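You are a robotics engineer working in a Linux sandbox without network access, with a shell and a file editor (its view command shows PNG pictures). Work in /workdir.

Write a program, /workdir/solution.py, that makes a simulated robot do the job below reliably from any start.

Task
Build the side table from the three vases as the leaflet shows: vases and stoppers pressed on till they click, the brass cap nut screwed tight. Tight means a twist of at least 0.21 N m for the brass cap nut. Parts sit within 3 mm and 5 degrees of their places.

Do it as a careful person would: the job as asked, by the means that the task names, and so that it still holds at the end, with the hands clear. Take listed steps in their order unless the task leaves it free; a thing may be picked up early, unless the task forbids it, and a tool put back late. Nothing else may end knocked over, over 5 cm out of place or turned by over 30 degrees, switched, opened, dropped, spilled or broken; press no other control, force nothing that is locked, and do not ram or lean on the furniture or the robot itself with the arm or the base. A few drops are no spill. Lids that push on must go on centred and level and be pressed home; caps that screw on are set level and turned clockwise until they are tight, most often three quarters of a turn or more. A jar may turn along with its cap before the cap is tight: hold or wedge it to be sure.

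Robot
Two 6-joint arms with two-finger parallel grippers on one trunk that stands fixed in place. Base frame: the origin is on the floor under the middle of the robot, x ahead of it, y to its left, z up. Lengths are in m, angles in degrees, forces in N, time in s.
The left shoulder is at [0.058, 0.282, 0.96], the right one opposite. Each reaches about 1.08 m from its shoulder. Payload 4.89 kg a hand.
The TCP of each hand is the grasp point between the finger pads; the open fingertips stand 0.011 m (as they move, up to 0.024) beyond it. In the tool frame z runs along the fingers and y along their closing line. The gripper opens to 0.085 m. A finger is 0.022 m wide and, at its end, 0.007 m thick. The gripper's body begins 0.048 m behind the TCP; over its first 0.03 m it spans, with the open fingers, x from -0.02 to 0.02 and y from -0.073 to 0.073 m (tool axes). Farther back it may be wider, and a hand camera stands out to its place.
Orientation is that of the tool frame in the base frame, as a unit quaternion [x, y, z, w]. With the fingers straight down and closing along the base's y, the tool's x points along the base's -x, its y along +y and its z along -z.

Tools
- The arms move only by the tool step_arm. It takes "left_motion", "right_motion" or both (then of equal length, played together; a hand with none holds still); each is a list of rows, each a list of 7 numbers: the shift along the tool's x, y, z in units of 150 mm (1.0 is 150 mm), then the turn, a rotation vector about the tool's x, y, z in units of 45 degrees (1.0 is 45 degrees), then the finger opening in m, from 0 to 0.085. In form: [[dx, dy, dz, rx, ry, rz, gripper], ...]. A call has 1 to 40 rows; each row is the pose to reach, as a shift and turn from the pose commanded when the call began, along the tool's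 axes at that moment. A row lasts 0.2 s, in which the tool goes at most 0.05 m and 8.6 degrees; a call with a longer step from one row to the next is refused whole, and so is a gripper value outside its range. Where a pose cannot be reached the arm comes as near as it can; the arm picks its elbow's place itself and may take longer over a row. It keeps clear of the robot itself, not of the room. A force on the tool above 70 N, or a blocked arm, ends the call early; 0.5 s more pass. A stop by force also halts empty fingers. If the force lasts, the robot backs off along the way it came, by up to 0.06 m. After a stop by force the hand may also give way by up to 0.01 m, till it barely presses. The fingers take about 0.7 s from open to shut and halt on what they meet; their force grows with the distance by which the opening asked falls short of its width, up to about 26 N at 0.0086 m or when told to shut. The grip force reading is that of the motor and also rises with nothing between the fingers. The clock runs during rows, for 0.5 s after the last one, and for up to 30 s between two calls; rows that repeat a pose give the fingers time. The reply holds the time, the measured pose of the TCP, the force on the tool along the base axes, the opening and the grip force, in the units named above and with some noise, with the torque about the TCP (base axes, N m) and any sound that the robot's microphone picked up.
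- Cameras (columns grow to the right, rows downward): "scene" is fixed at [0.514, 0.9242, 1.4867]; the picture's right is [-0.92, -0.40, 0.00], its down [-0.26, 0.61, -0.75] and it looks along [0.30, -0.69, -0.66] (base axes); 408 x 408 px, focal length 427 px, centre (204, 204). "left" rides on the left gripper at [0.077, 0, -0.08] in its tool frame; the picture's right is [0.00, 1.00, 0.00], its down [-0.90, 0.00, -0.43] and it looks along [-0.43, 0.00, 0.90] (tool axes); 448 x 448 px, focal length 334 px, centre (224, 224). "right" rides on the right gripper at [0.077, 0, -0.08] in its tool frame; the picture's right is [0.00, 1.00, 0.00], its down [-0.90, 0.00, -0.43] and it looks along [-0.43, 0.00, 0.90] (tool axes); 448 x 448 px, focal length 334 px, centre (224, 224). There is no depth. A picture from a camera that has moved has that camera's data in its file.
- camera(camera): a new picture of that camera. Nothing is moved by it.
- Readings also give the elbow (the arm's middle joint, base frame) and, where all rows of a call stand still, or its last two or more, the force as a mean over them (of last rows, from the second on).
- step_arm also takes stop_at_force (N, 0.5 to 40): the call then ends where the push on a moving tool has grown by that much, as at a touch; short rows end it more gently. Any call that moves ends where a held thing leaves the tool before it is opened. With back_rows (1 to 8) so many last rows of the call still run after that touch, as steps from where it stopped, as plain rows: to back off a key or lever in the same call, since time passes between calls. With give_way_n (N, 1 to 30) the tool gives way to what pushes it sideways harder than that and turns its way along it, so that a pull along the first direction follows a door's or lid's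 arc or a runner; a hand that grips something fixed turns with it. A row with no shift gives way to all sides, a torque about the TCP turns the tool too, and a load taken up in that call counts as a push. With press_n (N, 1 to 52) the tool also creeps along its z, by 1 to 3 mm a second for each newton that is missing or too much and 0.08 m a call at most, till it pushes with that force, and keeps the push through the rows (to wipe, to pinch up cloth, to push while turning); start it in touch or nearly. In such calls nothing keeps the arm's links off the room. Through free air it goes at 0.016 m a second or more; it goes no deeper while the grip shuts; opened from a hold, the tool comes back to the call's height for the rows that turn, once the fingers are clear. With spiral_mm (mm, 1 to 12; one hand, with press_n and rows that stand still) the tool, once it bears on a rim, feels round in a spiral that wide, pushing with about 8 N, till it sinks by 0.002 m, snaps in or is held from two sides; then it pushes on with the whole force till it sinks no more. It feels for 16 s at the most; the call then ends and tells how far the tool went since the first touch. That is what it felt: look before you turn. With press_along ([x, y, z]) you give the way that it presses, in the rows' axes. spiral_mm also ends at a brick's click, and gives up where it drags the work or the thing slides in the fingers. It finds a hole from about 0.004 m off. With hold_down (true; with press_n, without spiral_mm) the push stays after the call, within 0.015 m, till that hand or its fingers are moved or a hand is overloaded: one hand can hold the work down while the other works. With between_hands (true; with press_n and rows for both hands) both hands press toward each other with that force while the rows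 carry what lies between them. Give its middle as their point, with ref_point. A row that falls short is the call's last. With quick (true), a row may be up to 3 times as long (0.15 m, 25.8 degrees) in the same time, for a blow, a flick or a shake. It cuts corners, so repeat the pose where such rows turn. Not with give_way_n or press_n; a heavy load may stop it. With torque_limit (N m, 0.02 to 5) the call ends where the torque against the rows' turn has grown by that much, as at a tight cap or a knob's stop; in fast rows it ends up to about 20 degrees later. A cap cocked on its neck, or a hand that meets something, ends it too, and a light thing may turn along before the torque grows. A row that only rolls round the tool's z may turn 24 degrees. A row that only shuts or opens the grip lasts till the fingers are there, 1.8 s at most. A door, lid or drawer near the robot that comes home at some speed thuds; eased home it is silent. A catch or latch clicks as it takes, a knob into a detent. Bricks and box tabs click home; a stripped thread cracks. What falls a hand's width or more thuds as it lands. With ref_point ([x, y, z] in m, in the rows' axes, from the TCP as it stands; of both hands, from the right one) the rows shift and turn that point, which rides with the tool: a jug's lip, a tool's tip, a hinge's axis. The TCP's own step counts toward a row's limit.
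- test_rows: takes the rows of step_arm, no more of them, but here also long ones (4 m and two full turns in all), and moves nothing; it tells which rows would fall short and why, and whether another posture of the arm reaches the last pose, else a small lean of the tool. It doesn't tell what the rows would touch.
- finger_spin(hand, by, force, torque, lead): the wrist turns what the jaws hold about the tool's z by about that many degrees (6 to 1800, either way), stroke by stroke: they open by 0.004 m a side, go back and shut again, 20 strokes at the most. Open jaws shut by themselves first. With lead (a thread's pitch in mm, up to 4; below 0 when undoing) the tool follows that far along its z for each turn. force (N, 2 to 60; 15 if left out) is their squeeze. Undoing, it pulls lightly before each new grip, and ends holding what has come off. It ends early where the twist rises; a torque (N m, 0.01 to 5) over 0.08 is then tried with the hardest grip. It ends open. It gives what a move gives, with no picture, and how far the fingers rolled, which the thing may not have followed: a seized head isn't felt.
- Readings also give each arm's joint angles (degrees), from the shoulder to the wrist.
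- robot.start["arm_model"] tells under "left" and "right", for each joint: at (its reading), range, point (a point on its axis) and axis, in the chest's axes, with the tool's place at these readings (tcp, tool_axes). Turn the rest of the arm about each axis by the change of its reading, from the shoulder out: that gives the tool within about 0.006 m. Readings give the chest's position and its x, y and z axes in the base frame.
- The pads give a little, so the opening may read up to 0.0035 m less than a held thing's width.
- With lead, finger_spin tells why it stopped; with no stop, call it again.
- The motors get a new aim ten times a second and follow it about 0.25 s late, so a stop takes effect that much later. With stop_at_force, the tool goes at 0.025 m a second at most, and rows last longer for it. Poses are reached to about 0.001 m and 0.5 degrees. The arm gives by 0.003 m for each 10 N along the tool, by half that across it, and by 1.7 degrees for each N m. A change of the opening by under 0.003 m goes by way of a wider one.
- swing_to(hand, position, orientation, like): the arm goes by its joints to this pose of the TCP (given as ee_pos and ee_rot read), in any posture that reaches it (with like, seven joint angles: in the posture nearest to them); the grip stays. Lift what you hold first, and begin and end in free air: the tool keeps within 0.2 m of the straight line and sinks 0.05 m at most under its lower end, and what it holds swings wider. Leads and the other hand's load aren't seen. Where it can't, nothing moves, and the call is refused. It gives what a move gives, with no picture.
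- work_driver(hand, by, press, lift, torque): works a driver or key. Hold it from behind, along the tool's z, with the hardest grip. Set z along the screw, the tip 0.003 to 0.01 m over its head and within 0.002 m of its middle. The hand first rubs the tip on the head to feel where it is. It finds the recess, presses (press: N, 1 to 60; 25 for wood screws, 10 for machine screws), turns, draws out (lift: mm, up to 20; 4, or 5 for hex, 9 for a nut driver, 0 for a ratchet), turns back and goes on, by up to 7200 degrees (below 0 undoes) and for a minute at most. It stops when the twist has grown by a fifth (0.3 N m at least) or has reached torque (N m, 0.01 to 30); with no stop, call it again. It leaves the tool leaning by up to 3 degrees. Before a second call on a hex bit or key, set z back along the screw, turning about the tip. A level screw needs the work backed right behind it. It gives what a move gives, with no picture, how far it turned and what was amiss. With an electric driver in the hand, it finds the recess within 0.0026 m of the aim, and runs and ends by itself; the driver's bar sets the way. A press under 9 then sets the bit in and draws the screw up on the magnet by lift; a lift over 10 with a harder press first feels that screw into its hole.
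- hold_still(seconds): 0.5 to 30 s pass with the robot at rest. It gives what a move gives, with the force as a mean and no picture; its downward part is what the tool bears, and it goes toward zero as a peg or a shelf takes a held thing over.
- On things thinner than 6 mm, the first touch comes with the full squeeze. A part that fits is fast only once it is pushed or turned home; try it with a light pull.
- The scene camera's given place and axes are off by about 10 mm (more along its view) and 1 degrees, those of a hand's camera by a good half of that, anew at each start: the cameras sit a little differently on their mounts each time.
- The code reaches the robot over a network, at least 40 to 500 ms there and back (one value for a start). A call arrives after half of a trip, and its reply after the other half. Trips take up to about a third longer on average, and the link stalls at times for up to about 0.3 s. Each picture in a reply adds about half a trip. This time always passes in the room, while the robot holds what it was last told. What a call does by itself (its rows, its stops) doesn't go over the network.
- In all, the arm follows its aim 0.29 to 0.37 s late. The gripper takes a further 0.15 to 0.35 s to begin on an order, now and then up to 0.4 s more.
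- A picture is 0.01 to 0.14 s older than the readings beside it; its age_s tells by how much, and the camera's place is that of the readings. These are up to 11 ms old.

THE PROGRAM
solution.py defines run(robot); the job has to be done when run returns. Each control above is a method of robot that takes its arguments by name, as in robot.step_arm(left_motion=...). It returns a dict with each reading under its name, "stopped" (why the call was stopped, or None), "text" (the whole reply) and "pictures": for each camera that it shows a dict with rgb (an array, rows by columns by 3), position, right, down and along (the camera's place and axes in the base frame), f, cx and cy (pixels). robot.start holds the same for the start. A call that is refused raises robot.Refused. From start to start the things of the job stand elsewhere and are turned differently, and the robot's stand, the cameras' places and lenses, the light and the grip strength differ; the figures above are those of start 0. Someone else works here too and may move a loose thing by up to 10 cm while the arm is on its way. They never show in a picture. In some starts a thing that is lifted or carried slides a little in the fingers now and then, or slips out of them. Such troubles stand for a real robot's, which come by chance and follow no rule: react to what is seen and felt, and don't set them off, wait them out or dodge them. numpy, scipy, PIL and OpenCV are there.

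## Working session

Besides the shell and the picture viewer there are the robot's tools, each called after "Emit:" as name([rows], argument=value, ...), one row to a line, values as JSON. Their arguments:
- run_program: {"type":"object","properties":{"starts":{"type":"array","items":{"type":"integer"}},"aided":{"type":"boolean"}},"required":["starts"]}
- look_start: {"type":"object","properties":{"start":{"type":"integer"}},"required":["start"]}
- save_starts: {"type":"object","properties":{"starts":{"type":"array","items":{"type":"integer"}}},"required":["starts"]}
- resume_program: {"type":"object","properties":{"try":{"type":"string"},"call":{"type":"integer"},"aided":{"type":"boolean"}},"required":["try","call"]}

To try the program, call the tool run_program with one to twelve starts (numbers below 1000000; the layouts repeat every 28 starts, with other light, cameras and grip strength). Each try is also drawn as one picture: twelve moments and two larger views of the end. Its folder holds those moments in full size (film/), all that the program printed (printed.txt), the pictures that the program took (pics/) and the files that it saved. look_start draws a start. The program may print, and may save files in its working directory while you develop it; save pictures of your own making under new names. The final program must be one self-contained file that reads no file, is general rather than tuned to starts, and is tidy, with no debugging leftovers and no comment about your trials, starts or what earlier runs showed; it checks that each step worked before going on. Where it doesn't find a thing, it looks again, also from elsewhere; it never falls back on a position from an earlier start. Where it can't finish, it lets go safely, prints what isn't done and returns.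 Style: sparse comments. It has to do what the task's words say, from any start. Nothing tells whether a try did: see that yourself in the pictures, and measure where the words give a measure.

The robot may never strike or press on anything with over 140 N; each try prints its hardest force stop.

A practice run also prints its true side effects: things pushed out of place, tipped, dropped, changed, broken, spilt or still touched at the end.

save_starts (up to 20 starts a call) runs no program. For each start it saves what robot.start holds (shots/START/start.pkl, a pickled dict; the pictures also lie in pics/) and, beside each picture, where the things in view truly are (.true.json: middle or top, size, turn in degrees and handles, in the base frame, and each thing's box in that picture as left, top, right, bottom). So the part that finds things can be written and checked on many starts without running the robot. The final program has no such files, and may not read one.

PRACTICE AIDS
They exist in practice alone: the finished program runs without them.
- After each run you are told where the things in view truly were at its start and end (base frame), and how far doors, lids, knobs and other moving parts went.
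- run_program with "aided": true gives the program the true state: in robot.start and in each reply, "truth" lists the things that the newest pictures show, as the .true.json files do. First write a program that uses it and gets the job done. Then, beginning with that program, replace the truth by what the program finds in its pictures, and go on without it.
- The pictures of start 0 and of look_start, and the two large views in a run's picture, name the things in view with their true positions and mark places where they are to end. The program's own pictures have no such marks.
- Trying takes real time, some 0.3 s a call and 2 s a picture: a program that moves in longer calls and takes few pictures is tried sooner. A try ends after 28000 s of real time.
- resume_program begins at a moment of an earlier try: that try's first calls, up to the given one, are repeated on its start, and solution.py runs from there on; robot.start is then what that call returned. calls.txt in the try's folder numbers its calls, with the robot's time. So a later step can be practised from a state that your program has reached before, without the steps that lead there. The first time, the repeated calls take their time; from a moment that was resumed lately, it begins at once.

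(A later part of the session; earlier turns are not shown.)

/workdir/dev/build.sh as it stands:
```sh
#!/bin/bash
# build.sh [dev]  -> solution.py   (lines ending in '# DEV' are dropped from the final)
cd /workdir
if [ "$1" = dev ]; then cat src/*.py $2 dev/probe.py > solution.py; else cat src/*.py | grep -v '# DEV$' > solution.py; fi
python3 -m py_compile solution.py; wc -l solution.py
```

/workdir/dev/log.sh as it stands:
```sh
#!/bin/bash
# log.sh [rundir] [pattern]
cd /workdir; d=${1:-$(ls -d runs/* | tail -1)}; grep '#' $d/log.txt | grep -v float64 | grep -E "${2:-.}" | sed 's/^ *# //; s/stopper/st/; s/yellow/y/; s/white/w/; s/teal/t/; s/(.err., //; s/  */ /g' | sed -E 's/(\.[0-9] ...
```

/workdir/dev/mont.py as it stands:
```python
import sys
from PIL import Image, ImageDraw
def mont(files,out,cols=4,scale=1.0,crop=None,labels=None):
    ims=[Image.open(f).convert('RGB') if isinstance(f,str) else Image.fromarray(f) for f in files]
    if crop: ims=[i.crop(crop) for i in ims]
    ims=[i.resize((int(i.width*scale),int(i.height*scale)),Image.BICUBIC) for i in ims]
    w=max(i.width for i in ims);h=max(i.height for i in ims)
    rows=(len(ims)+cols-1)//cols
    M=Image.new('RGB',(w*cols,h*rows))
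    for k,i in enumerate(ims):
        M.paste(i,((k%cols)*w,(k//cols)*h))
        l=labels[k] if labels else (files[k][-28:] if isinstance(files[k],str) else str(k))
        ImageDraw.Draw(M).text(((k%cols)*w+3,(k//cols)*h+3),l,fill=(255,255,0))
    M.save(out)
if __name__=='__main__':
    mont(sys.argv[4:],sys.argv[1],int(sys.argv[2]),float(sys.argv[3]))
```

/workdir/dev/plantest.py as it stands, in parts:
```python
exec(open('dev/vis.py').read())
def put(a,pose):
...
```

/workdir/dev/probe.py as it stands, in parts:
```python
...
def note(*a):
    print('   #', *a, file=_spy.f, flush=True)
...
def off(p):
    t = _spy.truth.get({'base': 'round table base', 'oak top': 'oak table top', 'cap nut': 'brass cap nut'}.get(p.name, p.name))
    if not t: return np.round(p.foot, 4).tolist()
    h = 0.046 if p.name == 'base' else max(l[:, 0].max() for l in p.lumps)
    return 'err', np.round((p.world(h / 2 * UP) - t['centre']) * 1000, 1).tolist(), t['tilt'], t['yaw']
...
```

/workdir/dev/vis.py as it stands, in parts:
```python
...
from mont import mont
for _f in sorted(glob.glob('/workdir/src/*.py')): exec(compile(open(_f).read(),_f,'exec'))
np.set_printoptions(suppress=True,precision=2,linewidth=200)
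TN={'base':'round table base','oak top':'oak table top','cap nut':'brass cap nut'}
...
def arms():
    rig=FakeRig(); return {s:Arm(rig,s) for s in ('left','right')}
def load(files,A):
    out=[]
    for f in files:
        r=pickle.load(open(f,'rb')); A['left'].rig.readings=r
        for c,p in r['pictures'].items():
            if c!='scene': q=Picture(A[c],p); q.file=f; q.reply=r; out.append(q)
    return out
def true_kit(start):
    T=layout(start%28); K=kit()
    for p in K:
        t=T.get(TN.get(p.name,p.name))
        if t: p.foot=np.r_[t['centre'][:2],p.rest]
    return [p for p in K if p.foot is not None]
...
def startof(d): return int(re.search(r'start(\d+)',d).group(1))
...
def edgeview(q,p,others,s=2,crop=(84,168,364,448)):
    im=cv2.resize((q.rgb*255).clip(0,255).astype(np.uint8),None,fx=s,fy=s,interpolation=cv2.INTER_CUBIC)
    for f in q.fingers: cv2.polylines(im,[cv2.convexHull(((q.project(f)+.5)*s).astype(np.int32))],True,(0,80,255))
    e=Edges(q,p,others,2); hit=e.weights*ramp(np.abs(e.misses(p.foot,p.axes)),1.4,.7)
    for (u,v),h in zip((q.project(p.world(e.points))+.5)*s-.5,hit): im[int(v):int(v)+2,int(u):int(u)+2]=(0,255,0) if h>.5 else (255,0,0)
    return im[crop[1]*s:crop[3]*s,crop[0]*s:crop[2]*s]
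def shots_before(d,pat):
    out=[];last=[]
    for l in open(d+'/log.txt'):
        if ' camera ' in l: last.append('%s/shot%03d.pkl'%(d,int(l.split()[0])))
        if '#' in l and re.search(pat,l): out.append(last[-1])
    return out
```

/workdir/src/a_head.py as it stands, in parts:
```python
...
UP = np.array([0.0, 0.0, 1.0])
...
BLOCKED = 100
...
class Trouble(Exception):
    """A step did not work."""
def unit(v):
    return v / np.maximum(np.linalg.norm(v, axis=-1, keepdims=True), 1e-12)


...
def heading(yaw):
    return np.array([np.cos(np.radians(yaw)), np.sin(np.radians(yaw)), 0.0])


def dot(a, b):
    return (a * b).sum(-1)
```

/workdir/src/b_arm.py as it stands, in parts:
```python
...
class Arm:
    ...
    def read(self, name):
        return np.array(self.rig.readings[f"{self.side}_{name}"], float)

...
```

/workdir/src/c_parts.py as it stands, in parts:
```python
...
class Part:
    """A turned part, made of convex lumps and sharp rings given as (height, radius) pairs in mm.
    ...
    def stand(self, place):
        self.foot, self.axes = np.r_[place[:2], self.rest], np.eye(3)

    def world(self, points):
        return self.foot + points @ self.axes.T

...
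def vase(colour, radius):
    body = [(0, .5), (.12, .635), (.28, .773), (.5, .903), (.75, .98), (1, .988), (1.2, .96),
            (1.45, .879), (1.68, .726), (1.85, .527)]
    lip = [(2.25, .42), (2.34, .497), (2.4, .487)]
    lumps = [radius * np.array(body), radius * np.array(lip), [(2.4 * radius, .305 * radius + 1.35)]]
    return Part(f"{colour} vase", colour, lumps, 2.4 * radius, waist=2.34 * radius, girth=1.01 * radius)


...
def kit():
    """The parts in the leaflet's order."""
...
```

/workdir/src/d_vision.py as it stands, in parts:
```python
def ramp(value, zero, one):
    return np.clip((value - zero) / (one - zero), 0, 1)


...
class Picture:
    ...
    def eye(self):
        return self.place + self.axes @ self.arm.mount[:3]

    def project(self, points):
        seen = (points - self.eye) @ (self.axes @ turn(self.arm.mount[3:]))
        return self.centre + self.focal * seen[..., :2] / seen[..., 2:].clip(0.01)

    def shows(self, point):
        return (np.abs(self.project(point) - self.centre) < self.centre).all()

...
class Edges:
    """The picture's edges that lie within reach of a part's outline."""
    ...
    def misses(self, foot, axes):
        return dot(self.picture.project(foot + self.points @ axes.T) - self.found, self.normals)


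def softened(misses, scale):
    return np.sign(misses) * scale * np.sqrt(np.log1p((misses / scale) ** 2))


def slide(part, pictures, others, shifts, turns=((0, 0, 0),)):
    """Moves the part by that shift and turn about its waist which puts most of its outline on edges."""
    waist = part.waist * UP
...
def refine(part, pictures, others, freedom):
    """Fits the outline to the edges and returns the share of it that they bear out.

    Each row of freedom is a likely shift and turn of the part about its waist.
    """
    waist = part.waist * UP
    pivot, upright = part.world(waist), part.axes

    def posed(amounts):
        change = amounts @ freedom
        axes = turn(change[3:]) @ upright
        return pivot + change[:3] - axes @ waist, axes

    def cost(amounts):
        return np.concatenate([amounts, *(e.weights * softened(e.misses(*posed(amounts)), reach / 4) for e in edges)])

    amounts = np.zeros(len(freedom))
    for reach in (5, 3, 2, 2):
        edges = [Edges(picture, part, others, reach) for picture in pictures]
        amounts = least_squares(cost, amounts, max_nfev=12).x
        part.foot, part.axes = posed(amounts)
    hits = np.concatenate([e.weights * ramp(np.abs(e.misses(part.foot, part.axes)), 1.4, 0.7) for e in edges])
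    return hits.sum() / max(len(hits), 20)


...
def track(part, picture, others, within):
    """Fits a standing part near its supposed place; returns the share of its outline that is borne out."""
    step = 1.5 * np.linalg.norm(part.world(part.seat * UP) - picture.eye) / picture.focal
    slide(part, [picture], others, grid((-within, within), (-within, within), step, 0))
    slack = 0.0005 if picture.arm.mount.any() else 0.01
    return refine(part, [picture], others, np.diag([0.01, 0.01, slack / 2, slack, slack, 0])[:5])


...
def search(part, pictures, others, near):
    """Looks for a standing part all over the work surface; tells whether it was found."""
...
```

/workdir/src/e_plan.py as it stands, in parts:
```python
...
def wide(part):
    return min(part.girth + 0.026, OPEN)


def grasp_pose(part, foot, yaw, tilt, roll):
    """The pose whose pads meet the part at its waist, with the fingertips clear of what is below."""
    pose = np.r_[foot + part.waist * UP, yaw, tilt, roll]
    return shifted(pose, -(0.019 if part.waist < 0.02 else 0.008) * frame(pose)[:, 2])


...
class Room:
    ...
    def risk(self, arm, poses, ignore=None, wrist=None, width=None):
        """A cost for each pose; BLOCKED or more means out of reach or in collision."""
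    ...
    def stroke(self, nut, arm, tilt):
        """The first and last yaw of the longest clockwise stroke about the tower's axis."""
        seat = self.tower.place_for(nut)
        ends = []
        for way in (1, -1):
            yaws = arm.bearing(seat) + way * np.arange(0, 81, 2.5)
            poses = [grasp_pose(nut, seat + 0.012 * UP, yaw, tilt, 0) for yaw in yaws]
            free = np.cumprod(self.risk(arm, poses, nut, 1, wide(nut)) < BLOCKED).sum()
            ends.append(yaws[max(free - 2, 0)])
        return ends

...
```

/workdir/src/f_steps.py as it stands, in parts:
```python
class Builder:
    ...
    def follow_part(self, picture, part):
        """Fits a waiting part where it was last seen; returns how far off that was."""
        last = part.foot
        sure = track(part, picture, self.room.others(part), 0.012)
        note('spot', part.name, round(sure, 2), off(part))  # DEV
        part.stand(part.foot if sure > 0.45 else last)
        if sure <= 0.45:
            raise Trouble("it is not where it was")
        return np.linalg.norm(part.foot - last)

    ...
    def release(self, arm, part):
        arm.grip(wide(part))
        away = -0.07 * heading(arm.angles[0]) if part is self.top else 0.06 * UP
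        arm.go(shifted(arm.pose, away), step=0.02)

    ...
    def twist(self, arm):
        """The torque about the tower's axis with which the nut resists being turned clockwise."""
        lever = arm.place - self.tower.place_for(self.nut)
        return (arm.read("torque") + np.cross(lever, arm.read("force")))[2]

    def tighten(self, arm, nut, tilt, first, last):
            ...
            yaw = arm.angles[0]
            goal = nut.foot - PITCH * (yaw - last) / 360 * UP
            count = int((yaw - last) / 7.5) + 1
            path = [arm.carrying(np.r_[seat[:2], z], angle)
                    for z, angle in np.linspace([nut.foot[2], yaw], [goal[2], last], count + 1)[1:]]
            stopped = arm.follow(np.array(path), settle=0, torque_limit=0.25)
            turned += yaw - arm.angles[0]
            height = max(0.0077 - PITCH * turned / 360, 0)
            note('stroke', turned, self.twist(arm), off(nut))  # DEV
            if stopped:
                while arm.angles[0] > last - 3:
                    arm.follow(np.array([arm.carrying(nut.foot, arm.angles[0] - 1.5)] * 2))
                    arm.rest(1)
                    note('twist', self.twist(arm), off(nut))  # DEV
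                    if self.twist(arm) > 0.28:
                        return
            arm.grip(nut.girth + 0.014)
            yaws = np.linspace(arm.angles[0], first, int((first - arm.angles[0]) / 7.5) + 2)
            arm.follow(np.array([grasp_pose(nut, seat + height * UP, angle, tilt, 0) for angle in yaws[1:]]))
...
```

View /workdir/runs/019_start2/film.png

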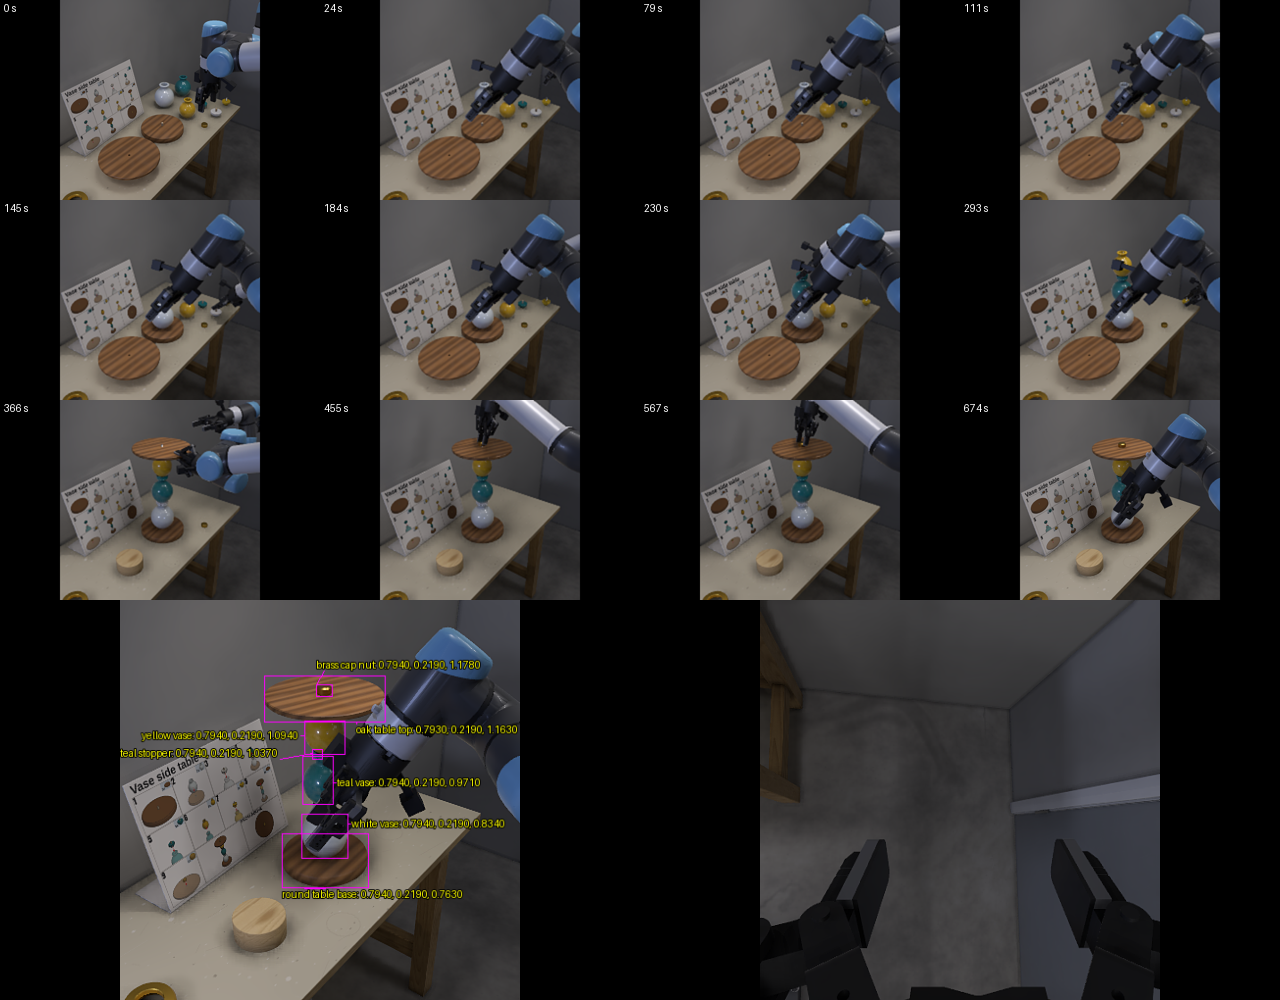

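```bash
cd /workdir; cat > dev/sub.py <<'E'
def sub(f,a,b):
    f='/workdir/src/'+{'a':'a_head','b':'b_arm','c':'c_parts','d':'d_vision','e':'e_plan','f':'f_steps'}.get(f,f)+'.py'
    s=open(f).read(); assert s.count(a)==1,(f,a,s.count(a)); open(f,'w').write(s.replace(a,b))
E
python3 - <<'E'
exec(open('dev/sub.py').read())
sub('f','''            note('stroke', turned, self.twist(arm), off(nut))  # DEV
''','''            note('stroke', turned, self.twist(arm), off(nut))  # DEV
            if 'SHORT' in globals() and turned > 300: return  # DEV
''')
E
echo "SHORT = 1" > dev/short.py; grep -n float64 dev/probe.py src/*.py; grep -n "note(" src/d_vision.py; dev/build.sh dev dev/short.py
```

```text
1113 solution.py
```

Emit:
run_program(starts=[1,3,4,5,6,7], aided=true)

```text
start 1: the program ran to its end; ended at 493 s after 205 calls; force stops 0; side effects: none; picture: runs/020_start1/film.png
truly, at the start (base frame, m): round table base middle [0.814, 0.074, 0.763], turned -81.0 degrees; oak table top middle [0.75, 0.35, 0.796], turned -90.0 degrees; white vase middle [0.855, -0.119, 0.806], turned -93.0 degrees; white stopper middle [0.633, -0.267, 0.762], turned -35.0 degrees; teal vase middle [0.951, -0.273, 0.799], turned 118.0 degrees; teal stopper middle [0.73, -0.231, 0.762], turned 149.0 degrees; yellow vase middle [0.735, -0.115, 0.792], turned -90.0 degrees; yellow stopper middle [0.831, -0.256, 0.764], turned 33.0 degrees; brass cap nut middle [0.65, -0.155, 0.748], turned 43.0 degrees; leaflet middle [1.029, 0.231, 0.887], turned -89.0 degrees; gold bezel middle [0.775, 0.61, 0.752], turned -90.0 degrees
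truly, at the end (base frame, m): round table base middle [0.814, 0.074, 0.763], turned -81.0 degrees; oak table top middle [0.814, 0.075, 1.163], turned -115.0 degrees; white vase middle [0.814, 0.074, 0.834], turned -80.0 degrees; white stopper middle [0.814, 0.074, 0.908], turned -17.0 degrees; teal vase middle [0.814, 0.074, 0.971], turned 142.0 degrees; teal stopper middle [0.814, 0.074, 1.037], turned 169.0 degrees; yellow vase middle [0.814, 0.074, 1.094], turned -79.0 degrees; yellow stopper middle [0.814, 0.074, 1.155], turned 55.0 degrees; brass cap nut middle [0.814, 0.074, 1.184], turned 77.0 degrees
cap nut: the left arm fell short
Stopped: the left arm fell short. Not fitted: cap nut.

start 3: the program ran to its end; ended at 419 s after 228 calls; force stops 0; side effects: none; picture: runs/020_start3/film.png
truly, at the start (base frame, m): round table base middle [0.859, 0.177, 0.763], turned -88.0 degrees; oak table top middle [0.8, 0.45, 0.796], turned -90.0 degrees; white vase middle [0.986, -0.015, 0.806], turned -107.0 degrees; white stopper middle [0.793, -0.135, 0.762], turned -116.0 degrees; teal vase middle [0.938, -0.188, 0.799], turned -117.0 degrees; teal stopper middle [0.798, -0.227, 0.762], turned 167.0 degrees; yellow vase middle [0.677, -0.035, 0.792], turned -17.0 degrees; yellow stopper middle [0.698, -0.155, 0.764], turned -178.0 degrees; brass cap nut middle [0.704, 0.17, 0.748], turned -111.0 degrees
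truly, at the end (base frame, m): round table base middle [0.859, 0.177, 0.763], turned -88.0 degrees; oak table top middle [0.86, 0.177, 1.163], turned -107.0 degrees; white vase middle [0.859, 0.177, 0.834], turned -94.0 degrees; white stopper middle [0.859, 0.177, 0.908], turned -93.0 degrees; teal vase middle [0.859, 0.177, 0.971], turned -89.0 degrees; teal stopper middle [0.859, 0.177, 1.037], turned -168.0 degrees; yellow vase middle [0.859, 0.177, 1.094], turned -9.0 degrees; yellow stopper middle [0.859, 0.177, 1.155], turned -162.0 degrees; brass cap nut middle [0.859, 0.177, 1.184], turned -82.0 degrees
cap nut: the left arm fell short
Stopped: the left arm fell short. Not fitted: cap nut.

start 4: the program ran to its end; ended at 428 s after 231 calls; force stops 0; side effects: none; picture: runs/020_start4/film.png
truly, at the start (base frame, m): round table base middle [0.814, 0.13, 0.763], turned -75.0 degrees; oak table top middle [0.75, 0.4, 0.796], turned -90.0 degrees; white vase middle [0.86, -0.075, 0.806], turned -96.0 degrees; white stopper middle [0.729, -0.18, 0.762], turned -70.0 degrees; teal vase middle [0.998, -0.206, 0.799], turned 167.0 degrees; teal stopper middle [0.818, -0.268, 0.762], turned -151.0 degrees; yellow vase middle [0.735, -0.065, 0.792], turned -90.0 degrees; yellow stopper middle [0.646, -0.174, 0.764], turned 26.0 degrees; brass cap nut middle [0.847, -0.179, 0.748], turned -26.0 degrees; leaflet middle [1.028, 0.297, 0.887], turned -90.0 degrees
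truly, at the end (base frame, m): round table base middle [0.815, 0.13, 0.763], turned -75.0 degrees; oak table top middle [0.816, 0.13, 1.163], turned -111.0 degrees; white vase middle [0.815, 0.13, 0.834], turned -82.0 degrees; white stopper middle [0.815, 0.13, 0.908], turned -74.0 degrees; teal vase middle [0.815, 0.13, 0.971], turned -169.0 degrees; teal stopper middle [0.815, 0.13, 1.037], turned -125.0 degrees; yellow vase middle [0.815, 0.13, 1.094], turned -80.0 degrees; yellow stopper middle [0.815, 0.13, 1.155], turned 48.0 degrees; brass cap nut middle [0.815, 0.13, 1.184], turned -16.0 degrees
white stopper: it is not where it was
cap nut: the left arm fell short
Stopped: the left arm fell short. Not fitted: cap nut.

start 5: the program ran to its end; ended at 425 s after 205 calls; force stops 0; side effects: none; picture: runs/020_start5/film.png
truly, at the start (base frame, m): round table base middle [0.772, 0.217, 0.763], turned -81.0 degrees; oak table top middle [0.75, 0.5, 0.796], turned -90.0 degrees; white vase middle [0.975, 0.01, 0.806], turned 178.0 degrees; white stopper middle [0.769, -0.084, 0.762], turned 23.0 degrees; teal vase middle [0.928, -0.125, 0.799], turned -88.0 degrees; teal stopper middle [0.667, -0.176, 0.762], turned 153.0 degrees; yellow vase middle [0.747, 0.033, 0.792], turned -98.0 degrees; yellow stopper middle [0.607, 0.23, 0.764], turned 92.0 degrees; brass cap nut middle [0.643, -0.032, 0.748], turned 135.0 degrees; leaflet middle [0.992, 0.3, 0.887], turned -87.0 degrees
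truly, at the end (base frame, m): round table base middle [0.772, 0.217, 0.763], turned -81.0 degrees; oak table top middle [0.772, 0.217, 1.163], turned -105.0 degrees; white vase middle [0.772, 0.217, 0.834], turned -166.0 degrees; white stopper middle [0.772, 0.217, 0.908], turned 42.0 degrees; teal vase middle [0.772, 0.217, 0.971], turned -65.0 degrees; teal stopper middle [0.772, 0.217, 1.037], turned 178.0 degrees; yellow vase middle [0.772, 0.217, 1.094], turned -90.0 degrees; yellow stopper middle [0.772, 0.217, 1.155], turned 85.0 degrees; brass cap nut middle [0.772, 0.217, 1.184], turned 130.0 degrees
The side table is built.

start 6: the program ran to its end; ended at 494 s after 217 calls; force stops 0; side effects: none; picture: runs/020_start6/film.png
truly, at the start (base frame, m): round table base middle [0.808, 0.081, 0.763], turned -90.0 degrees; oak table top middle [0.75, 0.35, 0.796], turned -90.0 degrees; white vase middle [0.961, -0.123, 0.806], turned -102.0 degrees; white stopper middle [0.657, -0.282, 0.762], turned -56.0 degrees; teal vase middle [0.855, -0.288, 0.799], turned -87.0 degrees; teal stopper middle [0.739, -0.242, 0.762], turned -94.0 degrees; yellow vase middle [0.739, -0.122, 0.792], turned -87.0 degrees; yellow stopper middle [0.635, -0.145, 0.764], turned 79.0 degrees; brass cap nut middle [0.861, -0.155, 0.748], turned 175.0 degrees; leaflet middle [1.006, 0.196, 0.887], turned -92.0 degrees
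truly, at the end (base frame, m): round table base middle [0.808, 0.08, 0.763], turned -90.0 degrees; oak table top middle [0.809, 0.079, 1.163], turned -116.0 degrees; white vase middle [0.808, 0.08, 0.834], turned -87.0 degrees; white stopper middle [0.808, 0.08, 0.908], turned -36.0 degrees; teal vase middle [0.808, 0.08, 0.971], turned -66.0 degrees; teal stopper middle [0.808, 0.08, 1.037], turned -72.0 degrees; yellow vase middle [0.808, 0.08, 1.094], turned -62.0 degrees; yellow stopper middle [0.808, 0.08, 1.155], turned 96.0 degrees; brass cap nut middle [0.808, 0.08, 1.184], turned 158.0 degrees; leaflet middle [1.006, 0.196, 0.887], turned -92.0 degrees
yellow vase: it is not where it was
cap nut: the left arm fell short
Stopped: the left arm fell short. Not fitted: cap nut.

start 7: the program ran to its end; ended at 167 s after 69 calls; force stops 0; side effects: none; picture: runs/020_start7/film.png
truly, at the start (base frame, m): round table base middle [0.807, 0.063, 0.763], turned -87.0 degrees; oak table top middle [0.8, 0.35, 0.796], turned -90.0 degrees; white vase middle [0.967, -0.134, 0.806], turned -91.0 degrees; white stopper middle [0.805, -0.218, 0.762], turned -107.0 degrees; teal vase middle [0.955, -0.267, 0.799], turned 107.0 degrees; teal stopper middle [0.772, -0.344, 0.762], turned -173.0 degrees; yellow vase middle [0.787, -0.121, 0.792], turned -91.0 degrees; yellow stopper middle [0.704, -0.328, 0.764], turned -91.0 degrees; brass cap nut middle [0.705, -0.202, 0.748], turned -113.0 degrees; leaflet middle [1.027, 0.259, 0.887], turned -94.0 degrees
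truly, at the end (base frame, m): round table base middle [0.807, 0.063, 0.763], turned -87.0 degrees; oak table top middle [0.8, 0.35, 0.796], turned -90.0 degrees; white vase middle [0.967, -0.134, 0.806], turned -91.0 degrees; white stopper middle [0.805, -0.218, 0.762], turned -107.0 degrees; teal vase middle [0.955, -0.267, 0.799], turned 107.0 degrees; yellow vase middle [0.787, -0.121, 0.792], turned -91.0 degrees; yellow stopper middle [0.704, -0.328, 0.764], turned -91.0 degrees; brass cap nut middle [0.705, -0.202, 0.748], turned -113.0 degrees; leaflet middle [1.027, 0.259, 0.887], turned -94.0 degrees
white vase: it is not where it was
white vase: it is not where it was
white vase: it is not where it was
white vase: it is not where it was
white vase: it is not where it was
Stopped: gave up on the white vase. Not fitted: white vase, white stopper, teal vase, teal stopper, yellow vase, yellow stopper, oak top, cap nut.
```

```bash
cd /workdir; for s in 1 3 4 6; do echo == $s; grep -B4 -A4 "TROUBLE the left" runs/020_start$s/log.txt | cut -c1-330; done; echo; dev/log.sh runs/020_start7 | head -12; for s in 4 6; do dev/log.sh runs/020_start$s | grep -B5 -A6 "TROUBLE it"; done
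```

```text
== 1
201 485.8 step_arm {'left_motion': 19, 'torque_limit': 0.25} [0.8137, 0.0849, 1.2029] F [0.9, -0.7, 3.5] T [-0.01, -0.07, 0.04] w 0.0315  
   # stroke 325.2381086466761 0.030868220738974342 ('err', [-0.1, -0.6, -0.5], 0, 77.0)
202 487.8 step_arm {'left_motion': 2} [0.8139, 0.085, 1.2008] F [-0.3, 0.4, 0.3] T [0.01, 0.0, 0.0] w 0.0576  
203 489.6 step_arm {'left_motion': 5} [0.8129, 0.0851, 1.2368] F [-0.2, -0.1, 0.4] T [-0.03, 0.01, -0.03] w 0.0576  {'left hand out of reach, approached as far as the arm can': 'row 3 (row 3: joint 3 at its end (1 is at the shoulder); short by 0.008 m and 0.0 degrees)'}
   # TROUBLE the left arm fell short
204 491.6 step_arm {'left_motion': 2} [0.8129, 0.0851, 1.2371] F [-0.3, 0.2, -0.1] T [0.04, 0.02, 0.01] w 0.0774  
205 492.9 step_arm {'left_motion': 6} [0.8122, 0.0853, 1.2399] F [0.0, 0.6, 0.1] T [0.01, -0.01, -0.01] w 0.0774  {'left hand out of reach, approached as far as the arm can': 'row 1 (row 1: joint 3 at its end (1 is at the shoulder); short by 0.013 m and 0.0 degrees)'}
   # cpu 60.572160646
== 3
224 413.3 step_arm {'left_motion': 18, 'torque_limit': 0.25} [0.8553, 0.1884, 1.203] F [2.1, -0.1, 5.5] T [0.02, -0.13, 0.06] w 0.0319  
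   # stroke 313.36053793409667 0.03666626954838766 ('err', [0.5, -0.4, -0.4], 0, -82.0)
225 415.5 step_arm {'left_motion': 2} [0.8555, 0.1884, 1.2031] F [0.4, -0.1, 0.5] T [0.01, 0.01, -0.03] w 0.0579  
226 416.8 step_arm {'left_motion': 5} [0.8534, 0.1876, 1.2394] F [-0.6, -0.9, -1.0] T [0.0, -0.01, -0.01] w 0.0579  {'left hand out of reach, approached as far as the arm can': 'row 3 (row 3: joint 3 at its end (1 is at the shoulder); short by 0.007 m and 0.0 degrees)'}
   # TROUBLE the left arm fell short
227 418.4 step_arm {'left_motion': 2} [0.8531, 0.1876, 1.2395] F [0.0, -0.1, 0.5] T [-0.02, -0.02, 0.03] w 0.0779  
228 419.4 step_arm {'left_motion': 6} [0.8519, 0.1881, 1.2464] F [0.9, -0.3, -0.1] T [-0.03, 0.01, 0.02] w 0.0779  {'left hand out of reach, approached as far as the arm can': 'row 1 (row 1: joint 3 at its end (1 is at the shoulder); short by 0.009 m and 0.0 degrees)'}
   # cpu 55.713300951
== 4
227 422.0 step_arm {'left_motion': 20, 'torque_limit': 0.25} [0.8147, 0.1423, 1.2031] F [-0.1, -2.2, 6.2] T [0.0, 0.06, 0.04] w 0.0318  
   # stroke 348.1144758035614 0.04283616994598066 ('err', [0.1, -1.4, -0.5], 0, -16.0)
228 423.9 step_arm {'left_motion': 2} [0.8147, 0.142, 1.2031] F [0.6, 0.0, -0.6] T [-0.02, -0.01, 0.02] w 0.0572  
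229 425.4 step_arm {'left_motion': 5} [0.8148, 0.1434, 1.2544] F [-0.1, -0.2, -0.3] T [-0.03, -0.03, 0.02] w 0.0572  {'left hand out of reach, approached as far as the arm can': 'row 4 (row 4: joint 3 at its end (1 is at the shoulder); short by 0.005 m and 0.0 degrees)'}
   # TROUBLE the left arm fell short
230 426.9 step_arm {'left_motion': 2} [0.8145, 0.1434, 1.2545] F [-0.9, 0.3, 0.4] T [0.0, 0.01, 0.02] w 0.0771  
231 427.8 step_arm {'left_motion': 6} [0.8127, 0.1435, 1.2612] F [0.4, 0.7, 0.0] T [0.01, -0.01, -0.01] w 0.0771  {'left hand out of reach, approached as far as the arm can': 'row 1 (row 1: joint 3 at its end (1 is at the shoulder); short by 0.01 m and 0.0 degrees)'}
   # cpu 59.712237354
== 6
213 486.6 step_arm {'left_motion': 19, 'torque_limit': 0.25} [0.8089, 0.0905, 1.2028] F [-0.6, 1.3, 4.8] T [0.0, 0.07, -0.02] w 0.0318  
   # stroke 337.8054247579628 -0.011677265284241943 ('err', [-0.2, 0.6, -0.4], 0, 158.0)
214 488.8 step_arm {'left_motion': 2} [0.8089, 0.0905, 1.2028] F [0.7, -0.4, -0.4] T [0.0, 0.03, 0.0] w 0.0572  
215 490.4 step_arm {'left_motion': 5} [0.8082, 0.0905, 1.2371] F [-0.4, 0.6, -0.5] T [0.05, -0.05, 0.02] w 0.0572  {'left hand out of reach, approached as far as the arm can': 'row 3 (row 3: joint 3 at its end (1 is at the shoulder); short by 0.009 m and 0.0 degrees)'}
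   # TROUBLE the left arm fell short
216 492.5 step_arm {'left_motion': 2} [0.8083, 0.0906, 1.2366] F [0.0, 0.2, -0.4] T [-0.03, 0.0, 0.02] w 0.0773  
217 493.8 step_arm {'left_motion': 6} [0.8067, 0.0911, 1.2393] F [-0.7, -0.4, -0.2] T [0.01, 0.0, 0.0] w 0.0773  {'left hand out of reach, approached as far as the arm can': 'row 1 (row 1: joint 3 at its end (1 is at the shoulder); short by 0.013 m and 1.0 degrees)'}
   # cpu 63.641784764

calibrated 0.2097 [array([-0.0103, 0.0051, -0.0034, -0.0031, 0.0051, 0.0027]), array([ 0.0046, 0.0047, -0.0011, -0.0041, -0.0083, -0.0011])] [[-0.2, 0.3, 0.0], 0, -87.0),
plan w vase 0.5 right (45, -180) None
spot w vase 0.51 [0.3, -0.1, 0.3], 0, -91.0)
spot w vase 0.41 [0.4, -0.4, 0.5], 0, -91.0)
TROUBLE it is not where it was
plan w vase 0.7 right (45, -180) None
spot w vase 0.49 [0.5, -0.3, 0.3], 0, -91.0)
spot w vase 0.42 [0.4, -0.3, 0.5], 0, -91.0)
TROUBLE it is not where it was
plan w vase 0.7 right (45, -180) None
spot w vase 0.51 [0.5, -0.3, 0.3], 0, -91.0)
spot w vase 0.43 [0.3, -0.0, 0.5], 0, -91.0)
hold w vase 0.92 moved [0.7422 0.3112 0.7806] tilt [-0.264 0.3659] [-0.0, -0.1, 2.9], 1, -82.0)
pressed snap 0.0028 [-0.2, 0.5, 2.9], 0, -82.0)
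plan w st 3.7 right (45, 180) None
spot w st 0.93 [0.5, 0.1, 0.6], 0, -70.0)
spot w st 0.05 [40.5, 61.7, 0.5], 0, -69.0)
TROUBLE it is not where it was
plan w st 2.5 right (45, 180) None
spot w st 0.98 [-0.2, -0.5, 0.6], 0, -69.0)
spot w st 0.8 [-0.1, 0.0, 0.5], 0, -69.0)
spot w st 0.94 [-0.0, 0.1, 0.5], 0, -69.0)
spot w st 0.94 [-0.2, 0.0, 0.4], 0, -69.0)
hold w st 0.85 moved [0.3596 0.6052 0.2835] tilt [-0.1221 -0.3664] [0.4, 0.4, -0.2], 0, -74.0)
tower 0.84 [-0.0, 0.2, 0.1], 0, -90.0) [0.808 0.0802 1.0297]
hold t st 0.88 moved [-0.0004 0.1608 -0.206 ] tilt [ 0.2166 -0.1072] [0.1, 0.8, 0.1], 1, -72.0)
pressed snap -5.0026e-05 [0.4, 0.4, 0.2], 0, -72.0)
plan y vase 0.6 right (45, 180) None
spot y vase 0.04 [-75.3, -42.7, -0.4], 0, -73.0)
TROUBLE it is not where it was
plan y vase 0.8 right (45, 180) None
spot y vase 0.81 [0.2, -0.2, -0.3], 0, -73.0)
spot y vase 0.79 [0.1, 0.1, -0.1], 0, -73.0)
spot y vase 0.73 [-0.1, 0.3, 0.7], 0, -73.0)
spot y vase 0.79 [0.0, 0.2, 0.5], 0, -73.0)
hold y vase 0.87 moved [-0.2297 1.0699 2.0153] tilt [-0.1671 0.1378] [-0.2, 0.2, 2.3], 1, -62.0)
```

```bash
cd /workdir; cat >> dev/vis.py <<'E'
import json
def mounted(d):
    A=arms(); st=json.loads(open(d+'/states.txt').readline())
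    for a,m in zip(('left','right'),st['mounts']): A[a].mount=np.array(m)
    K=kit()
    for p,f in zip(K,st['feet']): p.foot=np.array(f)
    return A,K
def show(ims,name='/tmp/v.png',cols=None):
    cols=cols or len(ims); h=max(i.shape[0] for i in ims); w=max(i.shape[1] for i in ims)
    out=np.zeros((h*-(-len(ims)//cols),w*cols,3),np.uint8)
    for k,i in enumerate(ims): out[k//cols*h:k//cols*h+i.shape[0],k%cols*w:k%cols*w+i.shape[1]]=i
    cv2.imwrite(name,out[...,::-1])
E
cat > /tmp/t1.py <<'E'
exec(open('dev/vis.py').read())
d='runs/020_start7'
A,K=mounted(d); ims=[]
for q in load(shots_before(d,'spot')[:2],A):
    p=K[1]; print(track(p,q,K[2:]+K[:1],.012)); ims.append(edgeview(q,p,K[2:],2,(60,100,388,448)))
show(ims)
E
python3 /tmp/t1.py; for s in 1 3 4 5 6; do dev/log.sh runs/020_start$s 'spot|hold|tower' | awk '{for(i=1;i<=NF;i++) if($i ~ /^0\.[0-9]+$/){if($i<0.62) print; break}}'; done
```

```text
0.509377563508099
0.4571448882026496
spot w vase 0.57 [-0.3, -0.6, 0.4], 0, -93.0)
spot w vase 0.49 [-0.2, -0.2, 0.7], 0, -93.0)
spot w vase 0.52 [-0.5, 0.0, 1.4], 0, -93.0)
spot t vase 0.56 [-0.3, 0.3, -0.3], 0, 118.0)
spot t vase 0.56 [-0.2, -0.0, -0.2], 0, 118.0)
spot w vase 0.56 [0.5, -0.3, 0.4], 0, -107.0)
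spot w vase 0.59 [0.2, -0.3, 0.9], 0, -107.0)
spot w vase 0.6 [-0.1, -0.1, 1.4], 0, -107.0)
spot w vase 0.55 [0.2, -0.1, 0.6], 0, -96.0)
spot w vase 0.57 [0.0, 0.2, 1.1], 0, -96.0)
spot w vase 0.54 [-0.2, 0.1, 1.1], 0, -96.0)
spot w st 0.05 [40.5, 61.7, 0.5], 0, -69.0)
hold y st 1.0 moved [ 0.4071 -0.7818 1.0286] tilt [0.0232 0.576 ] [-0.4, 0.3, 1.3], 1, 48.0)
spot w vase 0.5 [-0.2, -0.0, 0.4], 0, 178.0)
spot w vase 0.46 [-0.1, 0.2, 0.6], 0, 178.0)
spot w vase 0.59 [-0.4, -0.0, 1.2], 0, 178.0)
spot w vase 0.53 [1.2, -0.3, 0.2], 0, -102.0)
spot w vase 0.49 [1.1, -0.2, 0.3], 0, -102.0)
spot y vase 0.04 [-75.3, -42.7, -0.4], 0, -73.0)
```

View /tmp/v.png

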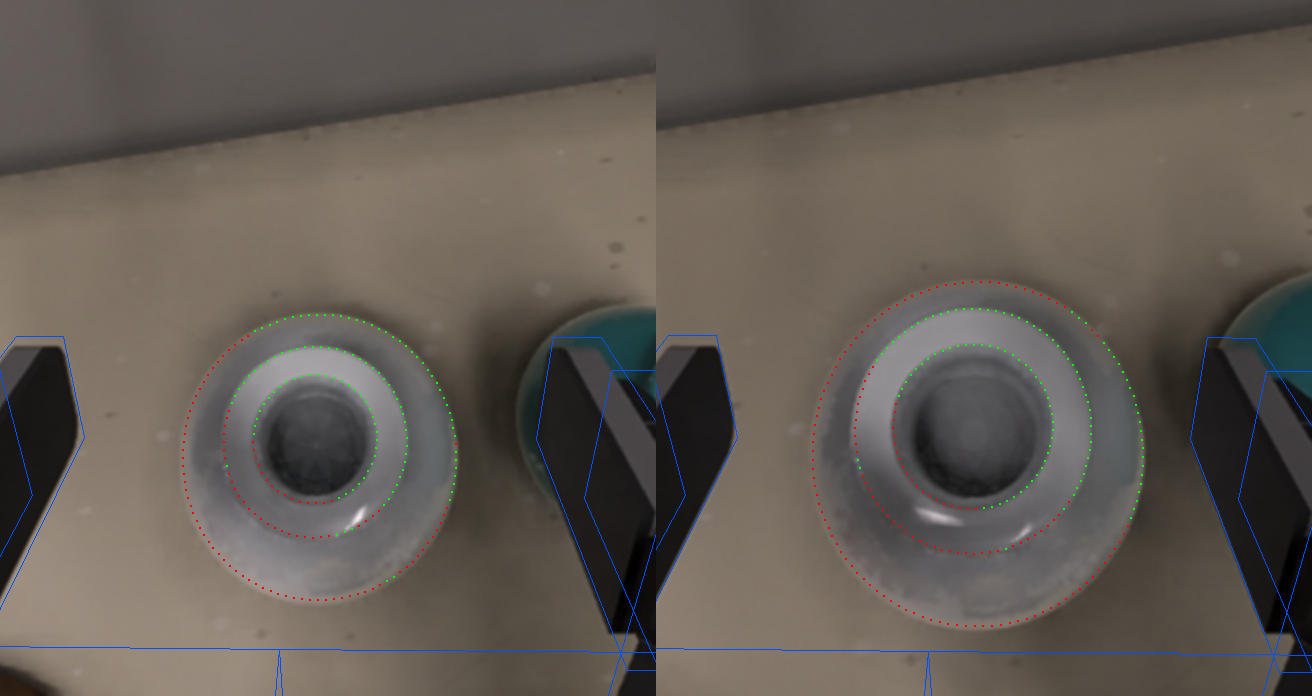

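```bash
cd /workdir; cat > dev/fit2.py <<'E'
exec(open('dev/vis.py').read())
import sys
D=sorted(glob.glob('runs/020_*'))
data=[]
for d in D:
    A,K=mounted(d)
    T=true_kit(startof(d))
    files=sorted(glob.glob(d+'/shot*.pkl'))
    for q in load(files,A):
        tr={t['name']:t for t in q.reply.get('truth',[])}
        for i in (1,3,5):
            t=tr.get(K[i].name)
            if t and abs(t['centre'][2]-(.74+K[i].seat/2))<.002:
                dist=np.linalg.norm(np.array(t['centre'])-q.eye)
                if dist<.45 and q.shows(np.array(t['centre'])):
                    others=[]
                    for j,p in enumerate(kit()):
                        u=tr.get(TN.get(p.name,p.name))
                        if j!=i and u and u['centre'][2]<.82: p.stand(u['centre']); others.append(p)
                    data.append((q,i,np.array(t['centre']),others,dist))
print(len(data))
rng=np.random.default_rng(0); near=[x for x in data if x[4]<.3]; far=[x for x in data if x[4]>=.3]
data=near[:70]+[far[k] for k in rng.permutation(len(far))[:50]]
zs=[0,.12,.28,.5,.7,.88,1.05,1.25,1.45,1.68,1.85]
v=np.array([.5,.635,.773,.903,.972,.995,.988,.95,.879,.726,.527, .42,.5,.487, .305,1.35])
def mk(i,v):
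    R={1:55,3:49,5:43}[i]
    lumps=[R*np.c_[zs,v[:11]],R*np.c_[[2.25,2.34,2.4],v[11:14]],[(2.4*R,v[14]*R+v[15])]]
    return Part('v','white',lumps,2.4*R,waist=2.34*R,girth=R)
for it in range(3):
    rows=[];rhs=[];sup={1:[],3:[],5:[]}
    for q,i,c,o,dist in data:
        p=mk(i,v); p.stand(c); s=track(p,q,o,.003); sup[i].append(s)
        if s<.3: continue
        e=Edges(q,p,o,2.5); R={1:55,3:49,5:43}[i]
        P=e.points; rad=unit(P*[1,1,0]); m=e.misses(p.foot,p.axes)
        g=lambda dP:(dot(q.project(p.world(P+dP))-e.found,e.normals)-m)
        dr=g(rad*R*1e-5)/.01
        z=P[:,2]*1000/R; r=np.hypot(*P.T[:2])*1000/R
        J=np.zeros((len(P),16))
        body=z<1.9; ring=(z>2.39)&(r<.38); lip=~body&~ring
        for k in range(11): J[:,k]=dr*body*np.interp(z,zs,np.eye(11)[k])
        for k in range(3): J[:,11+k]=dr*lip*np.interp(z,[2.25,2.34,2.4],np.eye(3)[k])
        J[:,14]=dr*ring; J[:,15]=dr*ring/R
        w=e.weights/np.sqrt(1+(m/1.2)**2)
        N=np.c_[g(np.array([1e-4,0,0])),g(np.array([0,1e-4,0]))]*w[:,None]
        Pj=np.eye(len(P))-N@np.linalg.pinv(N)
        rows.append(Pj@(J*w[:,None])); rhs.append(-Pj@(m*w))
    J=np.concatenate(rows+[np.diag([30]*15+[.5])]); b=np.concatenate(rhs+[np.zeros(16)])
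    print({i:np.percentile(s,[10,50]).round(2) for i,s in sup.items()})
    v=v+np.linalg.lstsq(J,b,rcond=None)[0]; print(v.round(3).tolist())
E
time python3 dev/fit2.py
```

```text
197
{1: array([0.56, 0.67]), 3: array([0.65, 0.76]), 5: array([0.68, 0.85])}
[0.5, 0.637, 0.78, 0.909, 0.973, 0.992, 0.99, 0.951, 0.875, 0.721, 0.524, 0.415, 0.502, 0.489, 0.296, 1.959]
{1: array([0.58, 0.7 ]), 3: array([0.7 , 0.78]), 5: array([0.72, 0.86])}
[0.5, 0.637, 0.784, 0.911, 0.972, 0.987, 0.991, 0.952, 0.874, 0.72, 0.522, 0.407, 0.503, 0.49, 0.296, 2.004]
{1: array([0.61, 0.73]), 3: array([0.69, 0.79]), 5: array([0.71, 0.86])}
[0.5, 0.635, 0.785, 0.912, 0.972, 0.982, 0.991, 0.953, 0.874, 0.719, 0.522, 0.4, 0.504, 0.491, 0.297, 2.0]
real	0m20.343s
user	0m26.121s
sys	0m0.852s
```

```bash
cd /workdir; python3 - <<'E'
exec(open('dev/sub.py').read())
sub('c','''    body = [(0, .5), (.12, .635), (.28, .773), (.5, .903), (.75, .98), (1, .988), (1.2, .96),
            (1.45, .879), (1.68, .726), (1.85, .527)]
    lip = [(2.25, .42), (2.34, .497), (2.4, .487)]
    lumps = [radius * np.array(body), radius * np.array(lip), [(2.4 * radius, .305 * radius + 1.35)]]''','''    body = [(0, .5), (.12, .635), (.28, .783), (.5, .91), (.7, .972), (.88, .99), (1.05, .99), (1.25, .952),
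            (1.45, .875), (1.68, .72), (1.85, .523)]
    lip = [(2.25, .41), (2.34, .503), (2.4, .49)]
    lumps = [radius * np.array(body), radius * np.array(lip), [(2.4 * radius, .296 * radius + 2)]]''')
sub('d','''    hits = np.concatenate([e.weights * ramp(np.abs(e.misses(part.foot, part.axes)), 1.4, 0.7) for e in edges])
''','''    hits = np.concatenate([e.hits() for e in edges])
''')
sub('d','''self.found, self.normals)


def softened''','''self.found, self.normals)

    def hits(self):
        part, picture = self.part, self.picture
        margin = 0.4 + 0.0003 * picture.focal / np.linalg.norm(part.world(self.points) - picture.eye, axis=1)
        return self.weights * ramp(np.abs(self.misses(part.foot, part.axes)) / margin, 2, 1)


def softened''')
E
sed -i 's/hit=e.weights\*ramp(np.abs(e.misses(p.foot,p.axes)),1.4,.7)/hit=e.hits()/' dev/vis.py
cat > /tmp/t1.py <<'E'
exec(open('dev/vis.py').read())
rng=np.random.default_rng(0); R={}
for d in sorted(glob.glob('runs/020_*')):
    A,K=mounted(d)
    for i,p in enumerate(K):
      for q in load(shots_before(d,'spot '+p.name)[:3],A):
        tr={t['name']:t for t in q.reply.get('truth',[])}; t=tr.get(TN.get(p.name,p.name))
        if not t: continue
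        c=np.array(t['centre']); o=K[i+1:]+K[:1]
        p.stand(c+[.002,.001,0]); s=track(p,q,o,.012); e=np.linalg.norm((p.foot-c)[:2])*1000
        f=[]
        for k in range(4):
            p.stand(c+rng.uniform(.018,.05)*heading(rng.uniform(0,360))); s2=track(p,q,o,.012)
            if np.linalg.norm((p.foot-c)[:2])>.003: f.append(s2)
        R.setdefault(p.name,[]).append((s,e,max(f+[0])))
for n,r in R.items():
    r=np.array(r); print(n,len(r),np.sort(r[:,0])[:3],'err',np.sort(r[:,1])[-2:],'false',np.sort(r[:,2])[-3:])
E
python3 /tmp/t1.py
```

```text
white vase 18 [0.65 0.65 0.66] err [0.86 0.89] false [0.21 0.23 0.29]
white stopper 15 [0.58 0.86 0.89] err [1.2  2.76] false [0.26 0.37 0.4 ]
teal vase 15 [0.63 0.66 0.72] err [0.57 0.75] false [0.26 0.3  0.33]
teal stopper 15 [0.93 0.95 0.98] err [1.23 1.26] false [0.29 0.44 0.46]
yellow vase 15 [0.81 0.83 0.86] err [0.61 0.61] false [0.27 0.31 0.33]
yellow stopper 15 [0.75 0.9  0.9 ] err [1.05 1.27] false [0.24 0.28 0.38]
oak top 15 [0.7  0.73 0.74] err [0.91 0.95] false [0.38 0.41 0.56]
cap nut 15 [0.73 0.73 0.73] err [1.12 1.67] false [0.23 0.27 0.27]
```

```bash
cd /workdir; cat > dev/big.py <<'E'
import sys,re,glob,numpy as np
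# prints notes whose error vs truth or whose in-hand move is large
for d in sorted(glob.glob('/workdir/runs/'+sys.argv[1]+'*')):
    print('==',d.split('/')[-1])
    for l in open(d+'/log.txt'):
        if '#' not in l:
            if re.search('thud|crack|left the|slip',l): print(l[:230].strip())
            continue
        l=re.sub(r'\s+',' ',l).strip(' #').replace("('err', ",'').replace('stopper','st'); l=re.sub(r'(\.\d\d)\d+',r'\1',l)
        e=re.search(r'\[([-\d.]+), ([-\d.]+), ([-\d.]+)\], (\d+)',l); m=re.search(r'moved \[([^\]]+)\]',l)
        bad='TROUBLE' in l
        if e and 'calibrated' not in l:
            x=np.array(e.groups(),float); bad|=np.hypot(*x[:2])>1.6 or abs(x[2])>2.5 or x[3]>3
        if m: bad|=np.abs(np.array(m.group(1).split(),float)).max()>2.5
        if bad: print('  ',l[:150])
E
python3 dev/big.py 020
```

```text
== 020_start1
   TROUBLE the left arm fell short
== 020_start3
   hold yellow vase 0.88 moved [-0.27 -0.57 2.06] tilt [-0.38 0.23] [-0.1, -0.4, 2.6], 0, -9.0)
   hold yellow st 0.88 moved [ 2.48 0.22 -3.17] tilt [-0.93 -1.52] [0.7, 0.7, -2.9], 1, -162.0)
   hold yellow st 0.88 moved [-0.02 0.16 0.06] tilt [ 0.02 -0.04] [-0.0, 0.3, -3.0], 2, -163.0)
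   pressed snap -0.00 [0.7, 0.7, -2.8], 0, -162.0)
   TROUBLE the left arm fell short
== 020_start4
   hold white vase 0.92 moved [0.74 0.31 0.78] tilt [-0.26 0.36] [-0.0, -0.1, 2.9], 1, -82.0)
   pressed snap 0.00 [-0.2, 0.5, 2.9], 0, -82.0)
   spot white st 0.05 [40.5, 61.7, 0.5], 0, -69.0)
   TROUBLE it is not where it was
   hold yellow vase 0.88 moved [0.24 0.40 2.41] tilt [-0.39 -0.54] [0.2, 0.3, 2.7], 0, -80.0)
   tower 0.73 [0.6, 1.5, 0.2], 0, -75.0) [0.81 0.13 1.16 ]
   stroke 203.01 0.02 [-0.1, -1.6, -1.1], 0, 129.0)
   TROUBLE the left arm fell short
== 020_start5
   hold yellow vase 0.71 moved [ 1.10 0.78 -1.89] tilt [-1.37 -1.29] [-2.0, 1.4, 1.6], 4, -90.0)
   hold yellow vase 0.74 moved [ 0.90 0.21 -0.42] tilt [-0.49 0.02] [-1.3, 1.4, 0.3], 3, -90.0)
   pressed snap 0.00 [-1.0, 1.7, 0.5], 1, -90.0)
== 020_start6
   spot yellow vase 0.04 [-75.3, -42.7, -0.4], 0, -73.0)
   TROUBLE it is not where it was
   spot cap nut 0.84 [1.5, -0.6, -0.4], 0, 175.0)
   TROUBLE the left arm fell short
== 020_start7
   TROUBLE it is not where it was
   TROUBLE it is not where it was
   TROUBLE it is not where it was
   TROUBLE it is not where it was
   TROUBLE it is not where it was
```

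```bash
cd /workdir; python3 - <<'E'
exec(open('dev/sub.py').read())
sub('f','''self.room.others(part), 0.012)
        note('spot', part.name, round(sure, 2), off(part))  # DEV
        part.stand(part.foot if sure > 0.45 else last)
        if sure <= 0.45:
            raise Trouble("it is not where it was")
''','''self.room.others(part), 0.005)
        note('spot', part.name, round(sure, 2), off(part))  # DEV
        if sure < 0.42 or np.linalg.norm(part.foot - last) > 0.005:
            part.stand(last)
            raise Trouble("it is not where it was")
        part.stand(part.foot)
''')
sub('f',"else 0.06 * UP","else 0.045 * UP")
sub('e','''            poses = [grasp_pose(nut, seat + 0.012 * UP, yaw, tilt, 0) for yaw in yaws]
            free = np.cumprod(self.risk(arm, poses, nut, 1, wide(nut)) < BLOCKED).sum()''','''            poses = [[grasp_pose(nut, seat + rise * UP, yaw, tilt, 0) for rise in (0.012, 0.045)] for yaw in yaws]
            free = np.cumprod(self.risk(arm, poses, nut, 1, wide(nut)).max(1) < BLOCKED).sum()''')
E
dev/build.sh dev dev/short.py
```

```text
1119 solution.py
```

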